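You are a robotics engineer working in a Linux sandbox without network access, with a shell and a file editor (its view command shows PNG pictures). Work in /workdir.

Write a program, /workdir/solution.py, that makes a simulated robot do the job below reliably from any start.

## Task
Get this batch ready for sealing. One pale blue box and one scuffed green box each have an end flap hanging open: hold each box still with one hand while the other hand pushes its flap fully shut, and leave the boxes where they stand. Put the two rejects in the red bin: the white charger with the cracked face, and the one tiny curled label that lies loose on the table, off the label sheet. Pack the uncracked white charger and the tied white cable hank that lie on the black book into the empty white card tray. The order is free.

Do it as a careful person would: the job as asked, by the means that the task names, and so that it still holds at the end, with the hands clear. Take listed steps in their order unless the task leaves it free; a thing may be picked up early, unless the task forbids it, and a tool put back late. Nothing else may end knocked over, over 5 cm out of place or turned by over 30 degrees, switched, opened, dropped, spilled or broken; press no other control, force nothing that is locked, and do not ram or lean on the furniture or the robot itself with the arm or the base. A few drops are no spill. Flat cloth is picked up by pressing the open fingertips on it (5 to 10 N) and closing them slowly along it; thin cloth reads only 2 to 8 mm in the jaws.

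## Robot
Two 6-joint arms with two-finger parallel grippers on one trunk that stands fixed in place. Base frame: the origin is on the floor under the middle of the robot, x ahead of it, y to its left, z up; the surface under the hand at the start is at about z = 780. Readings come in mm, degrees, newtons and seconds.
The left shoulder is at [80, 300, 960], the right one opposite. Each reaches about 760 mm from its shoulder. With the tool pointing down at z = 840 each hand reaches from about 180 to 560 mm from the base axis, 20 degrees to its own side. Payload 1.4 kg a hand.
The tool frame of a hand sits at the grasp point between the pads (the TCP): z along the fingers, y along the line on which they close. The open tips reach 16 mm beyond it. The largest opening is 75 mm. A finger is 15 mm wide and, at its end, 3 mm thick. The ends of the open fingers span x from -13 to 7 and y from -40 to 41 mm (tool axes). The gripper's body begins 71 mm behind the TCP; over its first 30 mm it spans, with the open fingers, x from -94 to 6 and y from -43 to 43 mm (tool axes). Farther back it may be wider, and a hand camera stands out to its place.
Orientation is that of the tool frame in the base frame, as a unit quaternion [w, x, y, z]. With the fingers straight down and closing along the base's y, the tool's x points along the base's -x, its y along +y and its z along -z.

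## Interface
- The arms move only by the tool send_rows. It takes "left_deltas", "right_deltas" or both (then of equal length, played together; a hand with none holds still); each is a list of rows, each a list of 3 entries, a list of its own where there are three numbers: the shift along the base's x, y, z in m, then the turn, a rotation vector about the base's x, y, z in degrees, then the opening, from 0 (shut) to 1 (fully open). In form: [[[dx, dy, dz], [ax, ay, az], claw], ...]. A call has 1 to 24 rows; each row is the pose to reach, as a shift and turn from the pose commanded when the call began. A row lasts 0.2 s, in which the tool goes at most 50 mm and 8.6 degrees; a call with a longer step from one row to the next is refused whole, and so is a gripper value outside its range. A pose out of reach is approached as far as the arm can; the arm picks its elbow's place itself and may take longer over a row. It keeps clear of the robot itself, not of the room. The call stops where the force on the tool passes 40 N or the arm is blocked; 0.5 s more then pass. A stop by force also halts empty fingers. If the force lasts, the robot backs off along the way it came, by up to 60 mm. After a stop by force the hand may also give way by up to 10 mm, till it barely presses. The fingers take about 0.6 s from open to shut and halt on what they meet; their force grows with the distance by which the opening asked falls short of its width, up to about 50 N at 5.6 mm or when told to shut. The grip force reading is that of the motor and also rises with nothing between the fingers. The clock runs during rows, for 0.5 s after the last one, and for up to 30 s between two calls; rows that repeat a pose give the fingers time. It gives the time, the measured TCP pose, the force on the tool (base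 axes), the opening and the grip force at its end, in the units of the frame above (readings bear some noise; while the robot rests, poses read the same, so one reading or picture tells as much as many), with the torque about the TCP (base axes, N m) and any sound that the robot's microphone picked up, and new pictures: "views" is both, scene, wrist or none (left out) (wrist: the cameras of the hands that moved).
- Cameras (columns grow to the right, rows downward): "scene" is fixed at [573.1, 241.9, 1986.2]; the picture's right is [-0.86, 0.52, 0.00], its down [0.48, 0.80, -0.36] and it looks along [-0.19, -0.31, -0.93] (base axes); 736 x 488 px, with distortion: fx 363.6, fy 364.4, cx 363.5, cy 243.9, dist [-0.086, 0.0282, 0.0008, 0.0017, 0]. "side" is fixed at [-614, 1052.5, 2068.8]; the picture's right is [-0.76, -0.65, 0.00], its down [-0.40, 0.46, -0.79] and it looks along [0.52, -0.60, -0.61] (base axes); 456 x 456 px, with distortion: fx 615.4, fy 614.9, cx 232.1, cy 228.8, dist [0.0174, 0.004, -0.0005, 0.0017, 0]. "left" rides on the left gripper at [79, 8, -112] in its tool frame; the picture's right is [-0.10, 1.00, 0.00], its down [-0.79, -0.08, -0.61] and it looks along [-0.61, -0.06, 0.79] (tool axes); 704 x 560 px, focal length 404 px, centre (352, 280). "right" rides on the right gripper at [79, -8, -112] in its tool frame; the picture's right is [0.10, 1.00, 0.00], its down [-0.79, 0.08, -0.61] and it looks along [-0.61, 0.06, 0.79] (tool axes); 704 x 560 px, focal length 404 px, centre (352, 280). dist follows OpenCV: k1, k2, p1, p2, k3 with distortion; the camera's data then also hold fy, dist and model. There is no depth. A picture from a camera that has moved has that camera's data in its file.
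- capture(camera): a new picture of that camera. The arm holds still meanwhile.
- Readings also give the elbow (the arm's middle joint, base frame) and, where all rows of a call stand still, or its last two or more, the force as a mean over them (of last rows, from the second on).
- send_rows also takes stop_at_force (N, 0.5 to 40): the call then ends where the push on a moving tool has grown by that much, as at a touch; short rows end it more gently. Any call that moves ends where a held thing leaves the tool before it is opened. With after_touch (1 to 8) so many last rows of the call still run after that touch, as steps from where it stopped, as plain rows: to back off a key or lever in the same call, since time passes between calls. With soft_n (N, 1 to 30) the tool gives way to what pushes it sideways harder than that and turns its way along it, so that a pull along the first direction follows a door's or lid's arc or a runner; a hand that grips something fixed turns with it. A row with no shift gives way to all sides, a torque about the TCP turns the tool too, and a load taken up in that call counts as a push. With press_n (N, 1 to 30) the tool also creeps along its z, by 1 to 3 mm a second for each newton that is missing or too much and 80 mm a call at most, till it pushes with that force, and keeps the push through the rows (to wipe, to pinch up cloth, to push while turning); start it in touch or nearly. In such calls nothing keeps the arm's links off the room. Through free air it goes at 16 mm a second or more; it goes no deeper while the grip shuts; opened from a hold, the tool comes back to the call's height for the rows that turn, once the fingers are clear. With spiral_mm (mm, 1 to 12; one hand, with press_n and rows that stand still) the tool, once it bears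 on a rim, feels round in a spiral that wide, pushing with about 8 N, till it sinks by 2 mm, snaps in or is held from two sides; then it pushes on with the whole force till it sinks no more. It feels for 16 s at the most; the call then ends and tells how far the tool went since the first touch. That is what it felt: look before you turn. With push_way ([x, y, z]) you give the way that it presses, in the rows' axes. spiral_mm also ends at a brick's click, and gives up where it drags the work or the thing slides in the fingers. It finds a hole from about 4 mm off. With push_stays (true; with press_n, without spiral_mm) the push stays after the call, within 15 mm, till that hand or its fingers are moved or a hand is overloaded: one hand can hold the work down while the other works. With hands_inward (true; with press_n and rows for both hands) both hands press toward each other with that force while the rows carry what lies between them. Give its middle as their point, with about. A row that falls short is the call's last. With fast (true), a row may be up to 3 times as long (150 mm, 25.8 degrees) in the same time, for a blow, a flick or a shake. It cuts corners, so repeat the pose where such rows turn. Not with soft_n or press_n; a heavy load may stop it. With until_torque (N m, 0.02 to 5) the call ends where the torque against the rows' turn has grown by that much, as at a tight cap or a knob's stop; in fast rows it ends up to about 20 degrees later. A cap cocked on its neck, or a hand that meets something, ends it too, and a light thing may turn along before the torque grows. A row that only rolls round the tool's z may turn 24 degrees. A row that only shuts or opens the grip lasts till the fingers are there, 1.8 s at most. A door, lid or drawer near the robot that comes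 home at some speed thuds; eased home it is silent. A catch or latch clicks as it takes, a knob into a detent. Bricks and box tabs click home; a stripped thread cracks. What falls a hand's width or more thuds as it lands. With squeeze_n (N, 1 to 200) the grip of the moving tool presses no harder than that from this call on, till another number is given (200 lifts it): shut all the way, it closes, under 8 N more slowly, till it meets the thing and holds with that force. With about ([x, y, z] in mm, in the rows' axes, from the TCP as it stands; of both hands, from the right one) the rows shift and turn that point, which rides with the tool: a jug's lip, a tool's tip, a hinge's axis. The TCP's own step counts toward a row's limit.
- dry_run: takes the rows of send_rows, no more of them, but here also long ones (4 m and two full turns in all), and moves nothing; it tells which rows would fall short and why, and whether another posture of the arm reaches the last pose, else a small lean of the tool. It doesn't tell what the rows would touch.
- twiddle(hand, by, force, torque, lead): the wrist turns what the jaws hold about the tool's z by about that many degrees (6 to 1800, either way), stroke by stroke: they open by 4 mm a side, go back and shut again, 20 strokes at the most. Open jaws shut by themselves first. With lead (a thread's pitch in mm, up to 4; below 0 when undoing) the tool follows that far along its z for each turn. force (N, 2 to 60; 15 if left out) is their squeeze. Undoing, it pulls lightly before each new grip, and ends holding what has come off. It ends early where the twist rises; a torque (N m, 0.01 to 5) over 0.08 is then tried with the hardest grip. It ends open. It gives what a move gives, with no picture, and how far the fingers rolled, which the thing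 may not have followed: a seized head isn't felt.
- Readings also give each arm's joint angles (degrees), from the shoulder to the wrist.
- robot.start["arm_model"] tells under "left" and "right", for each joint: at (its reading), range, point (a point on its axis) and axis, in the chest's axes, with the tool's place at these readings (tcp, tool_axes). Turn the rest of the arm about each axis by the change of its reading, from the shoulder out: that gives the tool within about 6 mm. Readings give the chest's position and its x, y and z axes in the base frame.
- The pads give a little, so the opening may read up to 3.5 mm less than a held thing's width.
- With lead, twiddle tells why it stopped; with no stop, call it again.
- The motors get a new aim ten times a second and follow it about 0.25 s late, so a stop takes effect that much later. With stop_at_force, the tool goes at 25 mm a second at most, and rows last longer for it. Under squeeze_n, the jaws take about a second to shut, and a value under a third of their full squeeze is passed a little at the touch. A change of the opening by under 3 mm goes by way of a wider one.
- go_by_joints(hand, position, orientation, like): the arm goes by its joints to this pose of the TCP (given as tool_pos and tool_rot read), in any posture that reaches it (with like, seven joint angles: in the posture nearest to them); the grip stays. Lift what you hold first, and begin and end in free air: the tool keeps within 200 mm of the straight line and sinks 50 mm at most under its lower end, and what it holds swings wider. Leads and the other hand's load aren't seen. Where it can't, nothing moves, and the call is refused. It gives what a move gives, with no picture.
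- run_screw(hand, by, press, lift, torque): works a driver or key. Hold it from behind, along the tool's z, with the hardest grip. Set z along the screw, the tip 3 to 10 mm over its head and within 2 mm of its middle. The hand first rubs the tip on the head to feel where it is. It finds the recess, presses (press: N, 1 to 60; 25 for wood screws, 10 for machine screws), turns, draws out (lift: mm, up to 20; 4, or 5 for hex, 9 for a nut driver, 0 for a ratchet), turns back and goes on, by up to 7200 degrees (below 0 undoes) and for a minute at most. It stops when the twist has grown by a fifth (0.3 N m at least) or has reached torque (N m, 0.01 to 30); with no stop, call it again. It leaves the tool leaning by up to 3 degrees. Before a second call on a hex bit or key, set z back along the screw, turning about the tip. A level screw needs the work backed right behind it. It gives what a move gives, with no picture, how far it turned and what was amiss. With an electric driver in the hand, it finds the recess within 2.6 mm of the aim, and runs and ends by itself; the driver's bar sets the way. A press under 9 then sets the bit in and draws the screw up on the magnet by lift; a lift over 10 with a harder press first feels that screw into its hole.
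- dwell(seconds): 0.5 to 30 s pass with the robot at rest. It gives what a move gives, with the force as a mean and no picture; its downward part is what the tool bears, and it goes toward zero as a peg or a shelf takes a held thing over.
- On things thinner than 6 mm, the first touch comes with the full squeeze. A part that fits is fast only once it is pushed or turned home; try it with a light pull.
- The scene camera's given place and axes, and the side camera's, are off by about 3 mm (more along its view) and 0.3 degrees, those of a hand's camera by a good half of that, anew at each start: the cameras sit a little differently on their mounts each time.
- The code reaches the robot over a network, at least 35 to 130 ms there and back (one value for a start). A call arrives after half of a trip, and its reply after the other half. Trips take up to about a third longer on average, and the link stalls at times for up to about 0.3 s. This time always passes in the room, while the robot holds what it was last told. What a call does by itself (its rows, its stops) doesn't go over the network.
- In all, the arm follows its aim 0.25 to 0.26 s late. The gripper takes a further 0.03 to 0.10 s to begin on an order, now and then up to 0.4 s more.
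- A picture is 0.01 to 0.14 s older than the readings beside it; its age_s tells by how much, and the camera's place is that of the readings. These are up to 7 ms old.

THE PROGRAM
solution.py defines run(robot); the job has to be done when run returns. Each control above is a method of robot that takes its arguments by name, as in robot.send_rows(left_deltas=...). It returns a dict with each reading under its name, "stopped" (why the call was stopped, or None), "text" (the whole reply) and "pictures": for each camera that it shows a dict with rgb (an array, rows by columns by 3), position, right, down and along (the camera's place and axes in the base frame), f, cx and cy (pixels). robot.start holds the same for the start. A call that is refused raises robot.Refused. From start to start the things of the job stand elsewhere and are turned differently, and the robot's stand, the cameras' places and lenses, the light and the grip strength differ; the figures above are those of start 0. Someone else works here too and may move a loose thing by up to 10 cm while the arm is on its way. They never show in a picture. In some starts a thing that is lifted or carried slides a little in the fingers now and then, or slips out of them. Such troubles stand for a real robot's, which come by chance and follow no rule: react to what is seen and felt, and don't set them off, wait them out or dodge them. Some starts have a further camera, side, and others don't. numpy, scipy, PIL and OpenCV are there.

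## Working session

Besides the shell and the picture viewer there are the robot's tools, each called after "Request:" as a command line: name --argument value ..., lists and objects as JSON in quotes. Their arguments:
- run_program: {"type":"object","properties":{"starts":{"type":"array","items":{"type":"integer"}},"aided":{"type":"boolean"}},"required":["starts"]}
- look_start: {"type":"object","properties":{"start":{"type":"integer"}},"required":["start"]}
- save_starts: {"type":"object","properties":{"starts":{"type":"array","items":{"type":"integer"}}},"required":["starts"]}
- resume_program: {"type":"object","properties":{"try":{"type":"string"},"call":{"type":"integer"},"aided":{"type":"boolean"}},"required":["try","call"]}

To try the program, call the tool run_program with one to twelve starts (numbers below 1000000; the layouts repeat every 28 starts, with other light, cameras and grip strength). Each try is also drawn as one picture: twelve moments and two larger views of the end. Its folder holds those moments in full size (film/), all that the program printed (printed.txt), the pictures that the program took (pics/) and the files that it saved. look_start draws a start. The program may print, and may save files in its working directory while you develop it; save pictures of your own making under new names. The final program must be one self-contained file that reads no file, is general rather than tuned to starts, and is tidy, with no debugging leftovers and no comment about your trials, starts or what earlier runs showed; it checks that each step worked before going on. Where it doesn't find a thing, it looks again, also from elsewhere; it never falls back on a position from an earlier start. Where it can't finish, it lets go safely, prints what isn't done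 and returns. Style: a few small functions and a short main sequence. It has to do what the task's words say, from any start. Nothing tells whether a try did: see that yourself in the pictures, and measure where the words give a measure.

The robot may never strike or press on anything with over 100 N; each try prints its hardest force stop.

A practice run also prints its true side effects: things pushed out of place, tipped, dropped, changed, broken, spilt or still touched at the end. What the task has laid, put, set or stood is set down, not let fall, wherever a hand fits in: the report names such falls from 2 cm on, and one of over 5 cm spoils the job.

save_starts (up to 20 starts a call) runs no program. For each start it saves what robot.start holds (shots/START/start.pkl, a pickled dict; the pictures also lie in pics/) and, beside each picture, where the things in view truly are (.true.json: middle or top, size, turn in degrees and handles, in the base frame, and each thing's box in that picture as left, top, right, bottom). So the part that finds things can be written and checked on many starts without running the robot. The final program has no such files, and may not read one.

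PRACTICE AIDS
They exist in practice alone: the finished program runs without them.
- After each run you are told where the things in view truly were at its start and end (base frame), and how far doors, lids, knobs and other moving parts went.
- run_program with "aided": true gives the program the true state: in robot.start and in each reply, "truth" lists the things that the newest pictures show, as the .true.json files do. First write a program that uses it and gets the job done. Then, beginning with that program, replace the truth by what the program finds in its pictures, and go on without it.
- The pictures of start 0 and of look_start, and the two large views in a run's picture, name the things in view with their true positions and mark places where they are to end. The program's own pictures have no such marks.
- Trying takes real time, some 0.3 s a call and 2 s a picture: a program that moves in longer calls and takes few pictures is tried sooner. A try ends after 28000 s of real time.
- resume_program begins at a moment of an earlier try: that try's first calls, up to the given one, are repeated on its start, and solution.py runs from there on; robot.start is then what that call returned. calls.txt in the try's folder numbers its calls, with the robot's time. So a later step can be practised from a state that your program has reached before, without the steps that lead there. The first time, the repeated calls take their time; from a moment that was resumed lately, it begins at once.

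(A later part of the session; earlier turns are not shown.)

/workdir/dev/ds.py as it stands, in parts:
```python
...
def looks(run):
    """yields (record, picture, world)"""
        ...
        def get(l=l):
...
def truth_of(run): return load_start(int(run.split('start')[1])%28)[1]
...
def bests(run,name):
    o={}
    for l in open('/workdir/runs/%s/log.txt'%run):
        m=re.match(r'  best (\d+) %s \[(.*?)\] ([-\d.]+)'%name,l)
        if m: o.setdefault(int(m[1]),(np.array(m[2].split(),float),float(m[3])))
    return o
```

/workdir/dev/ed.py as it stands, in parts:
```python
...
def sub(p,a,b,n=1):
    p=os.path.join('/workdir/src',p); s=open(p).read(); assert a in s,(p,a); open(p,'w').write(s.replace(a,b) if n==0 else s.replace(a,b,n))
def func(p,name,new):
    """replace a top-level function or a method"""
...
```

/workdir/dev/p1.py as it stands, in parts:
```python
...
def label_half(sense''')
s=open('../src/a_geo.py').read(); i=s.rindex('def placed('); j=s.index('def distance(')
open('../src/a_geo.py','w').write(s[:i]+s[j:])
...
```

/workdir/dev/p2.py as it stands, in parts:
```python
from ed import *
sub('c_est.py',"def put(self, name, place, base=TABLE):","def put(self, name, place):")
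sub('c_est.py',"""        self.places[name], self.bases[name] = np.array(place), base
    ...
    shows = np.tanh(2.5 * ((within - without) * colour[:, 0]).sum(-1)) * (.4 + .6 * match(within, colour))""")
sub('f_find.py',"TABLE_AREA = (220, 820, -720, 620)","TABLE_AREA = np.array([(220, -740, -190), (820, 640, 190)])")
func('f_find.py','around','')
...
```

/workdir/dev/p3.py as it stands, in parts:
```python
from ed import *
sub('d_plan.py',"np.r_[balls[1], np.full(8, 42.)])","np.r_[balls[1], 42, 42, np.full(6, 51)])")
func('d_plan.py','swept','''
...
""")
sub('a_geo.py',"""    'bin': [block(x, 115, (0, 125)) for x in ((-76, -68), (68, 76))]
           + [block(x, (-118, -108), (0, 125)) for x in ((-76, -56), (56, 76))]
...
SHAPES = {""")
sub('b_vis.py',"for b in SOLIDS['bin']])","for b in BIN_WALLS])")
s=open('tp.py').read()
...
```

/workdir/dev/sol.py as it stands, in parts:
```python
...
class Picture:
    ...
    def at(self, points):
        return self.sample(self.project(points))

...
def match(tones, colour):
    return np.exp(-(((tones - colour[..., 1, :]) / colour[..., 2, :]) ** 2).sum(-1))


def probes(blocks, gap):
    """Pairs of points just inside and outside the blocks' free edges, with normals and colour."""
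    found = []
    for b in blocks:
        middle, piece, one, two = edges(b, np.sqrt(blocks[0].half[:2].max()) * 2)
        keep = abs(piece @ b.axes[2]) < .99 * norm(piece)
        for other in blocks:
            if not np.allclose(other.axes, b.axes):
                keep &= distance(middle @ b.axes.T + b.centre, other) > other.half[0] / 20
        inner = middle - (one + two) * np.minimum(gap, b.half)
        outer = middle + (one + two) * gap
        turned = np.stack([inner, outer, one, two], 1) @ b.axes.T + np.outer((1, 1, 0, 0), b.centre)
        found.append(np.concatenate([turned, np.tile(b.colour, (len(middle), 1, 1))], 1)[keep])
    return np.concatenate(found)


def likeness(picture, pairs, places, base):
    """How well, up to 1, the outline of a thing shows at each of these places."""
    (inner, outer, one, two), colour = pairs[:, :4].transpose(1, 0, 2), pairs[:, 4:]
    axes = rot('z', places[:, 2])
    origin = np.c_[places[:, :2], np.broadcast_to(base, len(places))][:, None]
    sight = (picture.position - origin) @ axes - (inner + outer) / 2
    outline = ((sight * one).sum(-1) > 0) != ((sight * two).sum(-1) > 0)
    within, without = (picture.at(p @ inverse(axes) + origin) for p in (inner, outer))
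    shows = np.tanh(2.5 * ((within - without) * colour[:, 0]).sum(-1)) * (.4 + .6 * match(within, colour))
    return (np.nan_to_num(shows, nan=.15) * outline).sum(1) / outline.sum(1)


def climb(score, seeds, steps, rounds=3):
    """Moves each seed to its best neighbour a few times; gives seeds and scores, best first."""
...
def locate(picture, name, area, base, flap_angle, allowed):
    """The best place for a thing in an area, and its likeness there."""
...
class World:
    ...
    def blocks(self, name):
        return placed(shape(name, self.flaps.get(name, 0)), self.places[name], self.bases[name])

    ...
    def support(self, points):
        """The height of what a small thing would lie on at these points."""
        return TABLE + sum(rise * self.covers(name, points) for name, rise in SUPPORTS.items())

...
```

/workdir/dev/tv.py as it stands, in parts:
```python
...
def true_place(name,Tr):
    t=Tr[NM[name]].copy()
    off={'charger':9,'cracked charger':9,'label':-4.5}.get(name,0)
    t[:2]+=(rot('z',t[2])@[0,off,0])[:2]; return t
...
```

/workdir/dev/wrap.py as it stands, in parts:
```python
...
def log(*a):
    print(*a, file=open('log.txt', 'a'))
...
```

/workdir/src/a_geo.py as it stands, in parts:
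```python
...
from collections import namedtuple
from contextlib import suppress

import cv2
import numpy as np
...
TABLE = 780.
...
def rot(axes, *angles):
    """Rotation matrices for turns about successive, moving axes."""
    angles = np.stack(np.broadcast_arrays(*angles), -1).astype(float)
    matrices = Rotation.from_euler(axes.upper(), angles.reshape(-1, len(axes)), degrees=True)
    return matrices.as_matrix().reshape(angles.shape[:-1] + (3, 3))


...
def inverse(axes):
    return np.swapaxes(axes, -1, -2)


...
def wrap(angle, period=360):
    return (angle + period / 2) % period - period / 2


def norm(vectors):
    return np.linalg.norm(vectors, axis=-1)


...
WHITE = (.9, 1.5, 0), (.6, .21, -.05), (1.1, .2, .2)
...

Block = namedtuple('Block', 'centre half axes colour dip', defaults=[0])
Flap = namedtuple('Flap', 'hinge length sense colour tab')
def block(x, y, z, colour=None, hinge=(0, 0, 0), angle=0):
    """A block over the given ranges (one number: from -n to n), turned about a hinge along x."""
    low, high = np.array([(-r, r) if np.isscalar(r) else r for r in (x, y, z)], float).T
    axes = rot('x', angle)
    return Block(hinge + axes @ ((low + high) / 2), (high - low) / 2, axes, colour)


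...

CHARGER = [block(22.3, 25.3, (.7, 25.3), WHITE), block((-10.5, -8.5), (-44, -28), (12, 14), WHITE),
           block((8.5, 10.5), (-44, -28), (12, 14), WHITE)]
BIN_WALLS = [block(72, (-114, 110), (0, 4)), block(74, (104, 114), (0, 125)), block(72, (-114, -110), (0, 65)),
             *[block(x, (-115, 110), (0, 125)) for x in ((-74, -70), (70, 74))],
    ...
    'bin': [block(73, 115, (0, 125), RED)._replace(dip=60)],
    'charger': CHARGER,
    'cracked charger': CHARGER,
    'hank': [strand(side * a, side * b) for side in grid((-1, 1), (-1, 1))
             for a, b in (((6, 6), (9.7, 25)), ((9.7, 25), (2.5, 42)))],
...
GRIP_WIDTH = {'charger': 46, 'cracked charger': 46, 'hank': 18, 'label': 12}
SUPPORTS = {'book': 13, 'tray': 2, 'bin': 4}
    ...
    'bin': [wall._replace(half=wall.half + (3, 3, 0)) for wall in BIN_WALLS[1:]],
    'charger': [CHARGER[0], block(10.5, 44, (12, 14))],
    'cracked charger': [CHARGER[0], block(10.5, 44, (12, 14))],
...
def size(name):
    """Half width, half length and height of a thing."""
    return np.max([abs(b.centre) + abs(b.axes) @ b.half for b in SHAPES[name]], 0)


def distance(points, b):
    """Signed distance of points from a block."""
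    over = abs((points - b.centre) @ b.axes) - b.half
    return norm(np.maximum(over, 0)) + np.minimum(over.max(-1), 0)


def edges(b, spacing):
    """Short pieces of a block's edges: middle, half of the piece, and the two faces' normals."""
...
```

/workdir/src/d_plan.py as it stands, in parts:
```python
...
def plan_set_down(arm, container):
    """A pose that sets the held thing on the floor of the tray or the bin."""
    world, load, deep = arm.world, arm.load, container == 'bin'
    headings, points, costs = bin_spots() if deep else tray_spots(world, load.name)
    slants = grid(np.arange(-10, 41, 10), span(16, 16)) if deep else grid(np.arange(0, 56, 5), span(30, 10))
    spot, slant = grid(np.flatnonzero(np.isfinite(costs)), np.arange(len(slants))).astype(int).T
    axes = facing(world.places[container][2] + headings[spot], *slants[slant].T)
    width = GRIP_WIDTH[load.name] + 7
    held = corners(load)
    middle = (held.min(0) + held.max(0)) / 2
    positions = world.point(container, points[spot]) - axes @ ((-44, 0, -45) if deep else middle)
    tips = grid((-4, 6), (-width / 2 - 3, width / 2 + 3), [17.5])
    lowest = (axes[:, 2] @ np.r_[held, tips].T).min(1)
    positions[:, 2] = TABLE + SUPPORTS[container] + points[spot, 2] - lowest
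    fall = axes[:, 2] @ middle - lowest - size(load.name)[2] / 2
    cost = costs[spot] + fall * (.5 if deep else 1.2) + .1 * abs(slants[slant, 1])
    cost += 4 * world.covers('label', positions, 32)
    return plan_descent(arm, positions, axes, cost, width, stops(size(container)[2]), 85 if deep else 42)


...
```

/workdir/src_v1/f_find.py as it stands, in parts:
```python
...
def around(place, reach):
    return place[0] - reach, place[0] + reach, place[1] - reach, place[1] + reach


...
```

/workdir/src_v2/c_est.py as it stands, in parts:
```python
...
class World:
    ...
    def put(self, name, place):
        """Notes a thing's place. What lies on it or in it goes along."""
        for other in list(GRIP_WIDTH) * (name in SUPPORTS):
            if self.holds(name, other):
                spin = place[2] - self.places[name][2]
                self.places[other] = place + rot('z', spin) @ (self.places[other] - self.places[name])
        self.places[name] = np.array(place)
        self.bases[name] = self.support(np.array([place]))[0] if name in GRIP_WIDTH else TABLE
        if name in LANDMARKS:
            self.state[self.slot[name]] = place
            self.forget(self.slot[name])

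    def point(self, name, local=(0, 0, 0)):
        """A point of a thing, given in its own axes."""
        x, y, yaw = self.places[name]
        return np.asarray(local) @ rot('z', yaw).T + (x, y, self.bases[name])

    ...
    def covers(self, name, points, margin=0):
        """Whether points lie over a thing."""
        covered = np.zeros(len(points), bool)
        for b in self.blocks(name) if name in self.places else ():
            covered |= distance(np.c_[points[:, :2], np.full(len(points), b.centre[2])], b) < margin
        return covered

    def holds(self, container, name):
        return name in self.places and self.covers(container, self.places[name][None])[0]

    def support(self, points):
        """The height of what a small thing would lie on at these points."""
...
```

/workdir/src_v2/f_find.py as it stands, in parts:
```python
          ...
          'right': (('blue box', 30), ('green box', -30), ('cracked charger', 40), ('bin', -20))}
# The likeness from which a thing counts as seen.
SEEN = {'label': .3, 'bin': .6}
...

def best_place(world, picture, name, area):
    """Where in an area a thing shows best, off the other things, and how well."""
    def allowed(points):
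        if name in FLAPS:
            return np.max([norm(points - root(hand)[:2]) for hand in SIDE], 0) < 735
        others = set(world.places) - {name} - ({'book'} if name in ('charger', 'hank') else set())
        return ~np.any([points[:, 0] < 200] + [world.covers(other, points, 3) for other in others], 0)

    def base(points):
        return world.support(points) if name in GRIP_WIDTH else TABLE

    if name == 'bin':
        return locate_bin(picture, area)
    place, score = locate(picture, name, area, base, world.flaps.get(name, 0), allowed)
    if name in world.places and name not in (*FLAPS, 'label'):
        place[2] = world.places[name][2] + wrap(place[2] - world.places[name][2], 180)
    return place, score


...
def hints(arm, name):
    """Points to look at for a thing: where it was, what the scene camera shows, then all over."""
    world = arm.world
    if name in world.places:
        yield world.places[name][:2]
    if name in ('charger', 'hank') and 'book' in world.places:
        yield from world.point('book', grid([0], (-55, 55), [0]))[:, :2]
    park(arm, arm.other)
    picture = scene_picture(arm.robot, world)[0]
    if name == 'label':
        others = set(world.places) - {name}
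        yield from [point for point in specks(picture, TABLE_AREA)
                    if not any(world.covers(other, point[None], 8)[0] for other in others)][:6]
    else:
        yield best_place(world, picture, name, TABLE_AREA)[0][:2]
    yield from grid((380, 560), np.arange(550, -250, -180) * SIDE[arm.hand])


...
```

View /workdir/m.png

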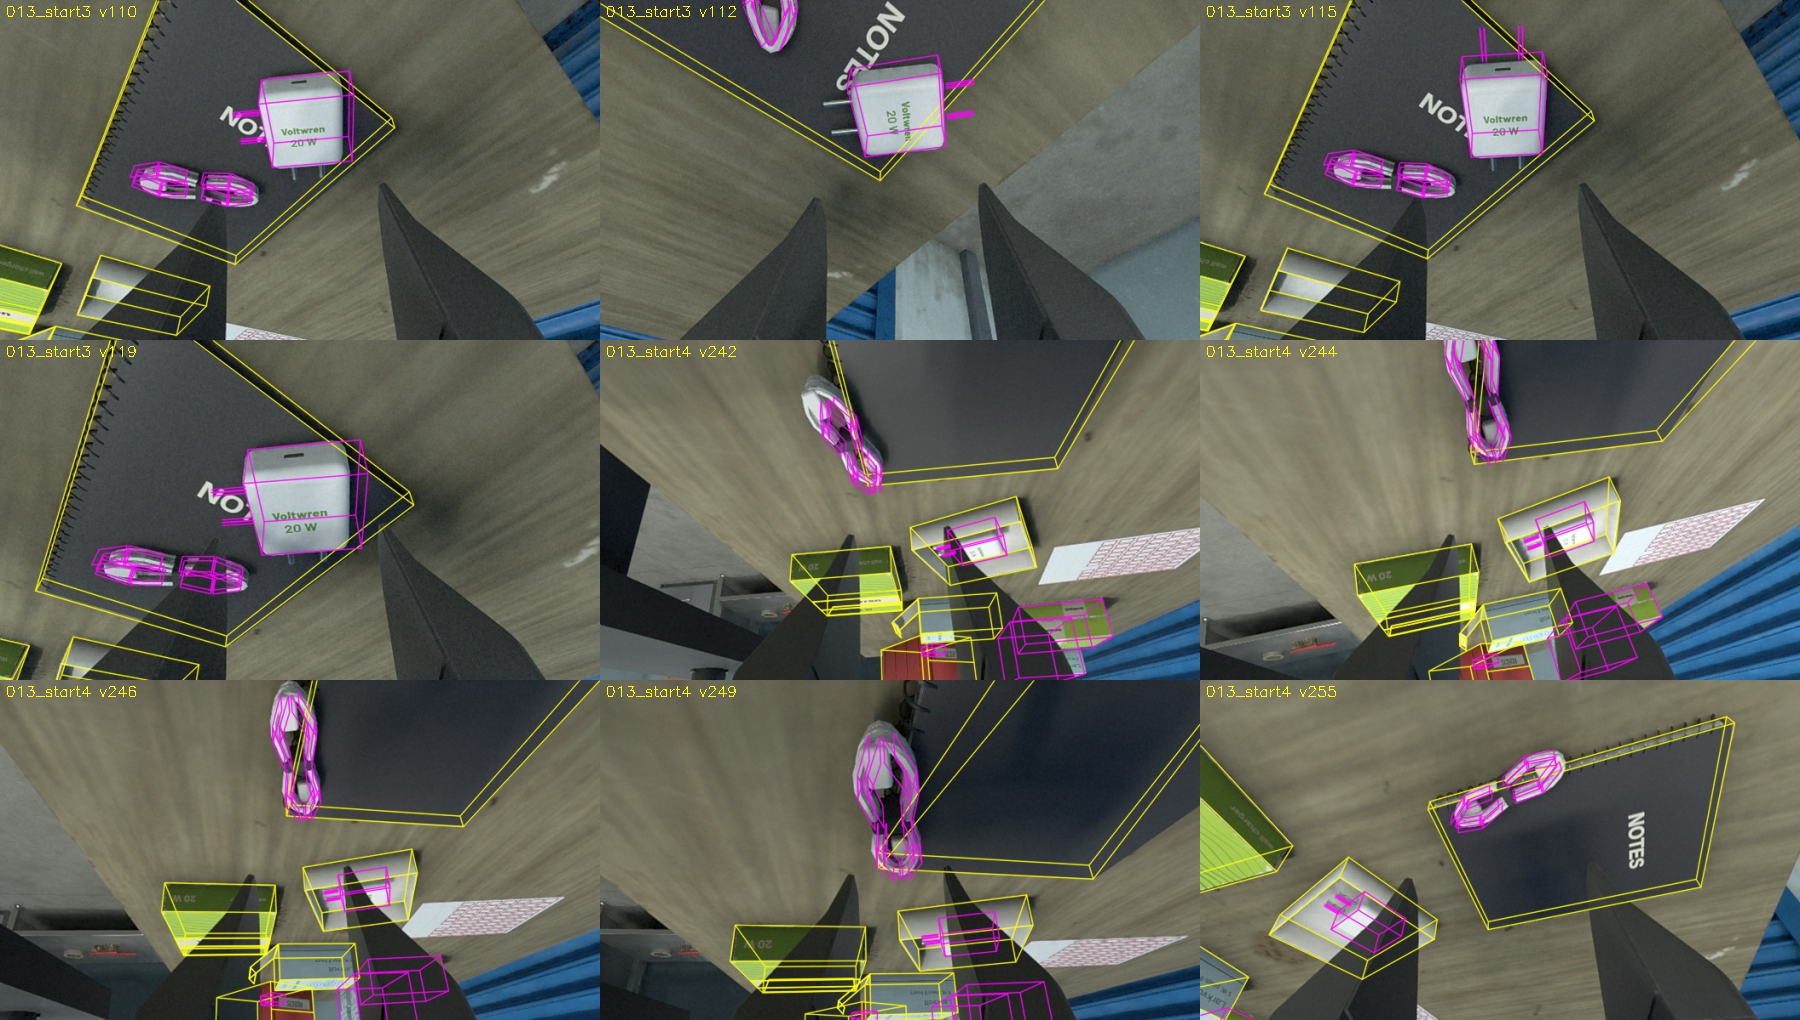

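```bash
cd /workdir/dev; python3 - <<'E'
from ed import *
sub('a_geo.py',"Block = namedtuple('Block', 'centre half axes colour dip', defaults=[0])","Block = namedtuple('Block', 'centre half axes colour dip rounding', defaults=[0, 0])")
func('b_vis.py','probes','''
def probes(blocks, gap):
    """Points on the blocks' free edges, each with its two normals, offsets and colour.

    The offsets, toward the outline's normal, lead to just inside and just outside the thing.
    """
    found = []
    for b in blocks:
        middle, piece, one, two = edges(b, np.sqrt(blocks[0].half[:2].max()) * 2)
        keep = abs(piece @ b.axes[2]) < .99 * norm(piece)
        for other in blocks:
            if not np.allclose(other.axes, b.axes):
                keep &= distance(middle @ b.axes.T + b.centre, other) > other.half[0] / 20
        core = (middle - (one + two) * b.rounding) @ b.axes.T + b.centre
        offsets = b.rounding - min(gap, np.median(b.half)), b.rounding + gap, 0
        common = np.tile([offsets, *b.colour], (len(middle), 1, 1))
        found.append(np.concatenate([np.stack([core, one @ b.axes.T, two @ b.axes.T], 1), common], 1)[keep])
    return np.concatenate(found)
''')
func('b_vis.py','likeness','''
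def likeness(picture, pairs, places, base):
    """How well, up to 1, the outline of a thing shows at each of these places."""
    (core, one, two, offsets), colour = pairs[:, :4].transpose(1, 0, 2), pairs[:, 4:]
    axes = rot('z', places[:, 2])
    origin = np.c_[places[:, :2], np.broadcast_to(base, len(places))][:, None]
    sight = (picture.position - origin) @ axes - core
    a, b = (sight * one).sum(-1, keepdims=True), (sight * two).sum(-1, keepdims=True)
    normal, outline = (abs(b) * one + abs(a) * two) / np.hypot(a, b), (a * b < 0)[..., 0]
    within, without = (picture.at((core + normal * offsets[:, [k]]) @ inverse(axes) + origin) for k in (0, 1))
    shows = np.tanh(2.5 * ((within - without) * colour[:, 0]).sum(-1)) * (.4 + .6 * match(within, colour))
    return (np.nan_to_num(shows, nan=.15) * outline).sum(1) / outline.sum(1)
''')
E
sh mk.sh; cat tv.py | head -30; cat > c1.py <<'E'
from ds import *
import sol,pickle
data=[]
for run in sorted(glob.glob('/workdir/runs/01[13]_start*')):
    run=run.split('/')[-1]; T=truth_of(run); txt=open('/workdir/runs/%s/log.txt'%run).read()
    L=list(looks(run))
    for name in ('charger','cracked charger','hank','label'):
        B=bests(run,name); k=0
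        for l,g in L:
            if l['n'] in B and l['cam']!='scene' and B[l['n']][1]>.3 and k<4:
                p,W=g(); p.tones=p.tones[:400].astype(np.float16); p.rgb=None; k+=1
                data.append((run,l['n'],name,B[l['n']],p,W,true_place(T,name)))
print(len(data)); pickle.dump(data,open('small.pkl','wb'))
E
python3 c1.py; ls -la small.pkl
```

```text
from util import load_start, load_run, STARTS
from sol import *
import time,sys
np.set_printoptions(precision=1,suppress=True,linewidth=200)
NM={'blue box':'blue','green box':'green','book':'book','tray':'tray','bin':'bin','charger':'charger','cracked charger':'reject','hank':'hank','label':'label'}
def true_place(name,Tr):
    t=Tr[NM[name]].copy()
    off={'charger':9,'cracked charger':9,'label':-4.5}.get(name,0)
    t[:2]+=(rot('z',t[2])@[0,off,0])[:2]; return t
def draw(im,pic,blocks,col,k=1):
    for b in blocks:
        m,p,o,t=edges(b,1000)
        for a,c in zip(m-p,m+p):
            u=pic.project(np.array([a,c])@b.axes.T+b.centre)*k
            cv2.line(im,tuple((u[0]*8).astype(int)),tuple((u[1]*8).astype(int)),col,1,cv2.LINE_AA,3)
def reach(p): return np.maximum(norm(p-(60,300)),norm(p-(60,-300)))<735
def scene_test(d,Tr,tag):
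    pic=Picture(d).balance(); im=cv2.resize(d['rgb'][...,::-1],None,fx=3,fy=3,interpolation=cv2.INTER_CUBIC); out=[]; known=[]
    for name in ('blue box','green box','book','tray','bin','cracked charger'):
        area=(220,760,-720,620); z=TABLE
        al=reach if name in FLAPS else (lambda p:np.min([distance(np.c_[p,p[:,0]*0+785],b) for b in known],0)>10)
        pl,sc=locate(pic,name,area,lambda p:z,allowed=al); known+=placed(shape(name),pl,z)
        if name=='green box': known+=stacks(pic,known)
        e=pl-true_place(name,Tr) if NM[name] in Tr else pl*np.nan; e[2]=wrap(e[2],180 if name in('book','tray','bin') else 360)
        out.append('%s %s%.0f/%.0f %.2f'%(name[:3],'!' if norm(e[:2])>20 or abs(e[2])>8 else '',norm(e[:2]),e[2],sc))
    draw(im,pic,known,(0,255,255),3)
    sp=specks(pic,area); print(tag,' | '.join(out),'specks',[int(norm(p-Tr['label'][:2])) for p in sp])
    c=pic.project(np.array([500,-100,800.]))*3
    return cv2.getRectSubPix(im,(660,1000),tuple(map(float,c)))
if __name__=='__main__':Traceback (most recent call last):
  File "/workdir/dev/c1.py", line 12, in <module>
    data.append((run,l['n'],name,B[l['n']],p,W,true_place(T,name)))
                                               ~~~~~~~~~~^^^^^^^^
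  File "/workdir/dev/tv.py", line 7, in true_place
    t=Tr[NM[name]].copy()
         ~~^^^^^^
TypeError: unhashable type: 'dict'
ls: cannot access 'small.pkl': No such file or directory
```

```bash
cd /workdir/dev; python3 - <<'E'
from ed import *
sub('a_geo.py',"defaults=[0, 0])","defaults=[0, .01])")
func('b_vis.py','probes','''
def probes(blocks, gap):
    """Points just inside and outside the blocks' free edges, normals as long as the rounding, colour."""
    found = []
    for b in blocks:
        middle, piece, one, two = edges(b, np.sqrt(blocks[0].half[:2].max()) * 2)
        keep = abs(piece @ b.axes[2]) < .99 * norm(piece)
        for other in blocks:
            if not np.allclose(other.axes, b.axes):
                keep &= distance(middle @ b.axes.T + b.centre, other) > other.half[0] / 20
        inner = middle - (one + two) * np.minimum(gap, b.half)
        outer = middle + (one + two) * gap
        turned = np.stack([inner, outer, one * b.rounding, two * b.rounding], 1) @ b.axes.T
        turned[:, :2] += b.centre
        found.append(np.concatenate([turned, np.tile(b.colour, (len(middle), 1, 1))], 1)[keep])
    return np.concatenate(found)
''')
func('b_vis.py','likeness','''
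def likeness(picture, pairs, places, base):
    """How well, up to 1, the outline of a thing shows at each of these places."""
    (inner, outer, one, two), colour = pairs[:, :4].transpose(1, 0, 2), pairs[:, 4:]
    axes = rot('z', places[:, 2])
    origin = np.c_[places[:, :2], np.broadcast_to(base, len(places))][:, None]
    sight = (picture.position - origin) @ axes - (inner + outer) / 2
    a, b = ((sight * normal).sum(-1, keepdims=True) for normal in (one, two))
    outline, rounded = (a * b < 0)[..., 0], (abs(b) * one + abs(a) * two) / np.hypot(a, b) - one - two
    within, without = (picture.at((p + rounded) @ inverse(axes) + origin) for p in (inner, outer))
    shows = np.tanh(2.5 * ((within - without) * colour[:, 0]).sum(-1)) * (.4 + .6 * match(within, colour))
    return (np.nan_to_num(shows, nan=.15) * outline).sum(1) / outline.sum(1)
''')
E
sh mk.sh; sed -i 's/true_place(T,name)/true_place(name,T)/' c1.py; python3 c1.py; ls -la small.pkl
cat > c2.py <<'E'
from ds import *
import sol,pickle
from scipy.optimize import minimize
data=[d for d in pickle.load(open('small.pkl','rb')) if 'charger' in d[2]]
ok=[]
for run,n,name,(pl,sc),p,W,T in data:
    if norm(pl[:2]-T[:2])<22:
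        p.tones=p.tones.astype(np.float32); ok.append((run,n,name,np.r_[pl[:2],T[2]],p,W))
print(len(ok))
def fit(blocks,d,dy=0):
    run,n,name,pl,p,W=d; base=W.support(pl[None])[0]; s=np.array([pl+(0,0,dy)])
    for gap,st in ((2.7,2),(1.6,1.1),(.9,.6),(.5,.3)):
        pr=probes(blocks,gap); s,v=climb(lambda P:likeness(p,pr,P,base),s,np.array([1,1,1.7])*st)
    return v[0]
for hx,hy,z1,r in ((22.3,25.3,25.3,.01),(23,26,26,3),(23,26,26,5),(23,26,26,7),(22.7,26,25.7,4),(22.7,26.5,25.7,5),(22.7,25.5,25.7,4)):
    body=[block(hx,hy,(26-z1,z1),WHITE)._replace(rounding=r)]
    a=np.array([[fit(body,d),fit(body,d,90)] for d in ok[::2]]); print(hx,hy,z1,r,'%.3f %.3f'%tuple(a.mean(0)),'margin min %.2f'%(a[:,0]-a[:,1]).min(),'min %.2f'%a[:,0].min())
E
python3 c2.py
```

```text
128
-rw-r--r-- 1 agent agent 228963730 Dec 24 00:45 small.pkl
55
22.3 25.3 25.3 0.01 0.590 0.450 margin min -0.07 min 0.37
23 26 26 3 0.549 0.454 margin min -0.05 min 0.42
23 26 26 5 0.716 0.426 margin min 0.12 min 0.56
23 26 26 7 0.765 0.438 margin min 0.19 min 0.59
22.7 26 25.7 4 0.694 0.427 margin min 0.12 min 0.54
22.7 26.5 25.7 5 0.693 0.410 margin min 0.14 min 0.56
22.7 25.5 25.7 4 0.757 0.420 margin min 0.18 min 0.63
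```

```bash
cd /workdir/dev; python3 - <<'E'
s=open('c2.py').read()
s=s.replace("((22.3,25.3,25.3,.01),(23,26,26,3),(23,26,26,5),(23,26,26,7),(22.7,26,25.7,4),(22.7,26.5,25.7,5),(22.7,25.5,25.7,4))","((22.7,25.5,25.7,5.5),(22.7,25.5,25.7,7),(22.7,25,25.7,4),(22.7,25,25.7,5.5),(22.3,25,25.7,4),(23,25,26,6),(22.3,25,25.3,5),(23,25.5,26,7),(22.5,24.5,25.7,5))")
open('c2.py','w').write(s)
E
python3 c2.py
```

```text
55
22.7 25.5 25.7 5.5 0.754 0.434 margin min 0.15 min 0.58
22.7 25.5 25.7 7 0.653 0.436 margin min 0.06 min 0.42
22.7 25 25.7 4 0.748 0.440 margin min 0.06 min 0.54
22.7 25 25.7 5.5 0.698 0.422 margin min 0.05 min 0.52
22.3 25 25.7 4 0.724 0.421 margin min 0.06 min 0.54
23 25 26 6 0.709 0.421 margin min 0.06 min 0.53
22.3 25 25.3 5 0.639 0.429 margin min 0.01 min 0.46
23 25.5 26 7 0.719 0.441 margin min 0.04 min 0.49
22.5 24.5 25.7 5 0.663 0.437 margin min 0.05 min 0.49
```

```bash
cd /workdir/dev; rm small.pkl; python3 - <<'E'
from ed import *
import re
s=open('../src/a_geo.py').read()
a=s.index('CHARGER = ['); b=s.index('BIN_WALLS =')
s=s[:a]+"CHARGER = block(22.8, 25.7, (.2, 25.8), WHITE)._replace(rounding=5)\nPINS = block(10.5, 44, (12, 14))\n"+s[b:]
s=s.replace("""    'charger': CHARGER,
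    'cracked charger': CHARGER,
""","""    'charger': [CHARGER],
    'cracked charger': [CHARGER],
""").replace("[CHARGER[0], block(10.5, 44, (12, 14))]","[CHARGER, PINS]")
open('../src/a_geo.py','w').write(s)
func('c_est.py','covers','''
    def beside(self, name, points):
        """How far points lie beside a thing, seen from above; below 0 over it."""
        gaps = np.full(len(points), np.inf)
        for b in self.blocks(name) if name in self.places else ():
            gaps = np.minimum(gaps, distance(np.c_[points[:, :2], np.full(len(points), b.centre[2])], b))
        return gaps
''')
func('c_est.py','holds','''
    def holds(self, container, name):
        return name in self.places and self.beside(container, self.places[name][None])[0] < 0
''')
func('c_est.py','support','''
    def support(self, name, points):
        """The height of what a thing would lie on at these points. Over an edge it lies aslant."""
        return TABLE + sum(rise * np.clip(1 - (self.beside(under, points) - 4) / size(name)[0], 0, 1)
                           for under, rise in SUPPORTS.items() if name in GRIP_WIDTH) + 0 * points[:, 0]
''')
sub('c_est.py',"self.support(np.array([place]))[0] if name in GRIP_WIDTH else TABLE","self.support(name, np.array([place]))[0]")
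sub('d_plan.py',"4 * world.covers('label', positions, 32)","4 * (world.beside('label', positions) < 32)")
sub('f_find.py',"""        others = set(world.places) - {name} - ({'book'} if name in ('charger', 'hank') else set())
        return ~np.any([points[:, 0] < 200] + [world.covers(other, points, 3) for other in others], 0)

    def base(points):
        return world.support(points) if name in GRIP_WIDTH else TABLE
""","""        others = [other for other in world.places if other != name and not may_lie_on(name, other)
                  and not may_lie_on(other, name)]
        return np.all([points[:, 0] > 200] + [world.beside(other, points) > 3 for other in others], 0)
""")
sub('f_find.py',"locate(picture, name, area, base, world","locate(picture, name, area, partial(world.support, name), world")
sub('f_find.py',"world.covers(other, point[None], 8)[0]","world.beside(other, point[None])[0] < 8")
sub('f_find.py','def best_place(','''def may_lie_on(name, under):
    return under in RESTS_ON.get(name, ())


def best_place(''')
sub('f_find.py',"# The likeness from","RESTS_ON = {'charger': ('book', 'tray'), 'hank': ('book', 'tray'), 'cracked charger': ('bin',), 'label': ('bin',)}\n# The likeness from")
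sub('a_geo.py',"from contextlib import suppress\n","from contextlib import suppress\nfrom functools import partial\n")
E
sh mk.sh; cat > c3.py <<'E'
from ds import *
import sys
for run in sorted(glob.glob('/workdir/runs/%s_start*'%sys.argv[1])):
    run=run.split('/')[-1]; L=list(looks(run)); T=truth_of(run)
    for name in sys.argv[2:]:
        B=bests(run,name); o=[]
        for l,g in L:
            if l['n'] in B and len(o)<9:
                p,W=g(); pl,sc=B[l['n']]; n,s=best_place(W,p,name,around(pl,120))
                o.append('%d:%.2f>%.2f(%.0f,%.0f)'%(l['n'],sc,s,norm(n[:2]-pl[:2]),wrap(n[2]-true_place(name,T)[2],180)))
        print(run[2:],name[:7],' '.join(o),flush=True)
E
python3 c3.py 013 charger 'cracked charger' hank > /tmp/c3a.txt & python3 c3.py 011 charger 'cracked charger' hank > /tmp/c3b.txt; wait; cat /tmp/c3[ab].txt
```

```text
3_start1 charger 8:0.64>0.90(1,0) 200:0.61>0.71(2,-1) 202:0.52>0.67(3,-0) 209:0.34>0.39(6,61)
3_start1 cracked 5:0.74>0.86(1,-0) 163:0.58>0.83(3,0) 166:0.52>0.80(3,1) 177:0.15>0.24(45,-10)
3_start1 hank 8:0.60>0.29(50,6) 226:0.64>0.64(0,1) 229:0.52>0.52(0,1) 238:0.15>0.23(99,-22) 491:0.61>0.61(0,1) 496:0.49>0.49(0,1) 506:0.15>0.25(80,-26)
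3_start3 charger 8:0.61>0.76(1,-1) 110:0.50>0.80(4,0) 112:0.63>0.86(2,-0) 115:0.49>0.81(3,-1) 119:0.47>0.55(4,-0) 124:0.62>0.85(2,-0) 126:0.51>0.84(3,-0) 129:0.48>0.54(4,0) 134:0.63>0.85(2,-0)
3_start3 cracked 5:0.81>0.94(3,0) 75:0.59>0.85(2,-1) 77:0.54>0.82(3,-0) 88:0.15>0.42(139,-5)
3_start3 hank 8:0.62>0.62(0,0) 156:0.57>0.57(0,-1) 159:0.45>0.46(0,-1) 167:0.23>0.22(78,-89)
3_start4 charger 9:0.48>0.81(1,1) 198:0.61>0.79(3,-1) 201:0.47>0.72(3,0) 209:0.12>0.33(113,-17)
3_start4 cracked 6:0.83>0.93(1,1) 167:0.68>0.78(0,-1) 170:0.56>0.78(1,-1) 178:0.19>0.26(23,48)
3_start4 hank 9:0.65>0.65(0,1) 230:0.61>0.61(0,-0) 233:0.47>0.47(0,1) 242:0.42>0.45(29,5) 244:0.44>0.50(2,3) 246:0.38>0.50(5,3) 249:0.27>0.29(3,5) 253:0.35>0.46(11,3) 255:0.46>0.57(4,2)
3_start5 charger 7:0.62>0.78(0,0) 192:0.62>0.77(3,-1) 194:0.54>0.77(3,-0) 201:0.28>0.31(24,-53)
3_start5 cracked 5:0.74>0.92(1,-1) 161:0.57>0.93(1,0) 164:0.58>0.87(2,0) 174:0.15>0.18(90,-44)
3_start5 hank 7:0.67>0.67(0,0) 217:0.65>0.65(0,0) 220:0.53>0.53(0,1) 227:0.15>0.22(125,-7)
3_start6 charger 8:0.59>0.78(0,1) 195:0.49>0.67(3,0) 198:0.44>0.63(0,-0) 207:0.55>0.70(0,-1) 209:0.54>0.67(3,-2) 212:0.43>0.62(3,-2) 219:0.27>0.31(85,4)
3_start6 cracked 6:0.73>0.95(0,-2) 159:0.61>0.92(3,-0) 162:0.46>0.83(3,-0) 170:0.14>0.26(77,12)
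3_start6 hank 8:0.67>0.67(0,0) 238:0.59>0.59(0,0) 242:0.42>0.22(52,-21) 251:0.09>0.15(95,-19) 571:0.62>0.62(0,1) 573:0.47>0.47(0,2) 581:0.09>0.15(84,-39)
3_start7 charger 8:0.81>0.88(0,1) 194:0.45>0.76(1,-1) 196:0.42>0.74(3,0) 203:0.23>0.37(65,-85)
3_start7 cracked 5:0.79>0.94(0,-1) 163:0.61>0.72(0,1) 166:0.47>0.69(1,0) 177:0.15>0.20(101,8)
3_start7 hank 8:0.71>0.33(43,4) 221:0.59>0.59(0,-0) 224:0.48>0.48(0,1) 231:0.14>0.28(126,-1)
1_start1 charger 8:0.71>0.89(1,-0) 103:0.62>0.70(3,0) 106:0.49>0.64(2,-1) 113:0.35>0.39(10,61)
1_start1 cracked 6:0.74>0.86(1,0) 68:0.52>0.83(4,-0) 70:0.51>0.80(3,-0) 75:0.57>0.82(3,-0) 80:0.45>0.75(3,0) 89:0.50>0.85(4,0) 91:0.57>0.83(3,-0) 93:0.56>0.84(3,0) 97:0.51>0.78(3,1)
1_start1 hank 8:0.36>0.29(42,1) 136:0.46>0.31(42,73)
1_start2 charger 7:0.61>0.75(2,-1) 104:0.66>0.75(0,1) 109:0.60>0.76(2,-0) 117:0.21>0.29(118,-34)
1_start2 cracked 5:0.76>0.95(1,1) 63:0.59>0.84(2,-0) 66:0.48>0.76(2,0) 70:0.63>0.86(2,1) 73:0.51>0.79(2,0) 81:0.19>0.17(104,-69)
1_start2 hank 7:0.51>0.66(2,1) 139:0.47>0.65(1,0) 144:0.18>0.54(49,12) 148:0.47>0.60(1,11) 151:0.45>0.57(1,13) 154:0.39>0.49(1,12) 158:0.46>0.57(1,11) 165:0.43>0.50(1,12) 174:0.24>0.20(14,-41)
1_start3 charger 7:0.61>0.77(1,-2) 164:0.51>0.84(0,-1) 171:0.47>0.81(2,0) 176:0.52>0.85(0,-0) 179:0.47>0.78(2,-0) 185:0.27>0.32(93,47)
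1_start3 cracked 5:0.81>0.94(2,0) 134:0.60>0.86(0,-1) 136:0.62>0.83(2,1) 142:0.17>0.19(121,-6)
1_start3 hank 7:0.44>0.62(1,0) 204:0.43>0.58(5,0) 208:0.30>0.45(6,-1) 212:0.43>0.59(4,0) 216:0.32>0.48(1,-1) 220:0.41>0.58(5,-0) 224:0.32>0.48(9,-1)
1_start4 charger 8:0.50>0.80(2,1) 104:0.60>0.76(3,-1) 107:0.45>0.72(2,0) 115:0.15>0.32(101,-15)
1_start4 cracked 6:0.83>0.92(1,1) 72:0.48>0.59(1,1) 75:0.67>0.75(0,1) 80:0.51>0.72(1,1) 88:0.16>0.25(136,-79)
1_start4 hank 8:0.44>0.62(1,1) 134:0.40>0.60(0,0) 137:0.40>0.65(0,0) 143:0.15>0.15(12,24) 145:0.30>0.56(47,0) 147:0.34>0.35(4,1) 149:0.30>0.28(123,-21) 151:0.31>0.22(37,80) 153:0.15>0.15(9,-64)
```

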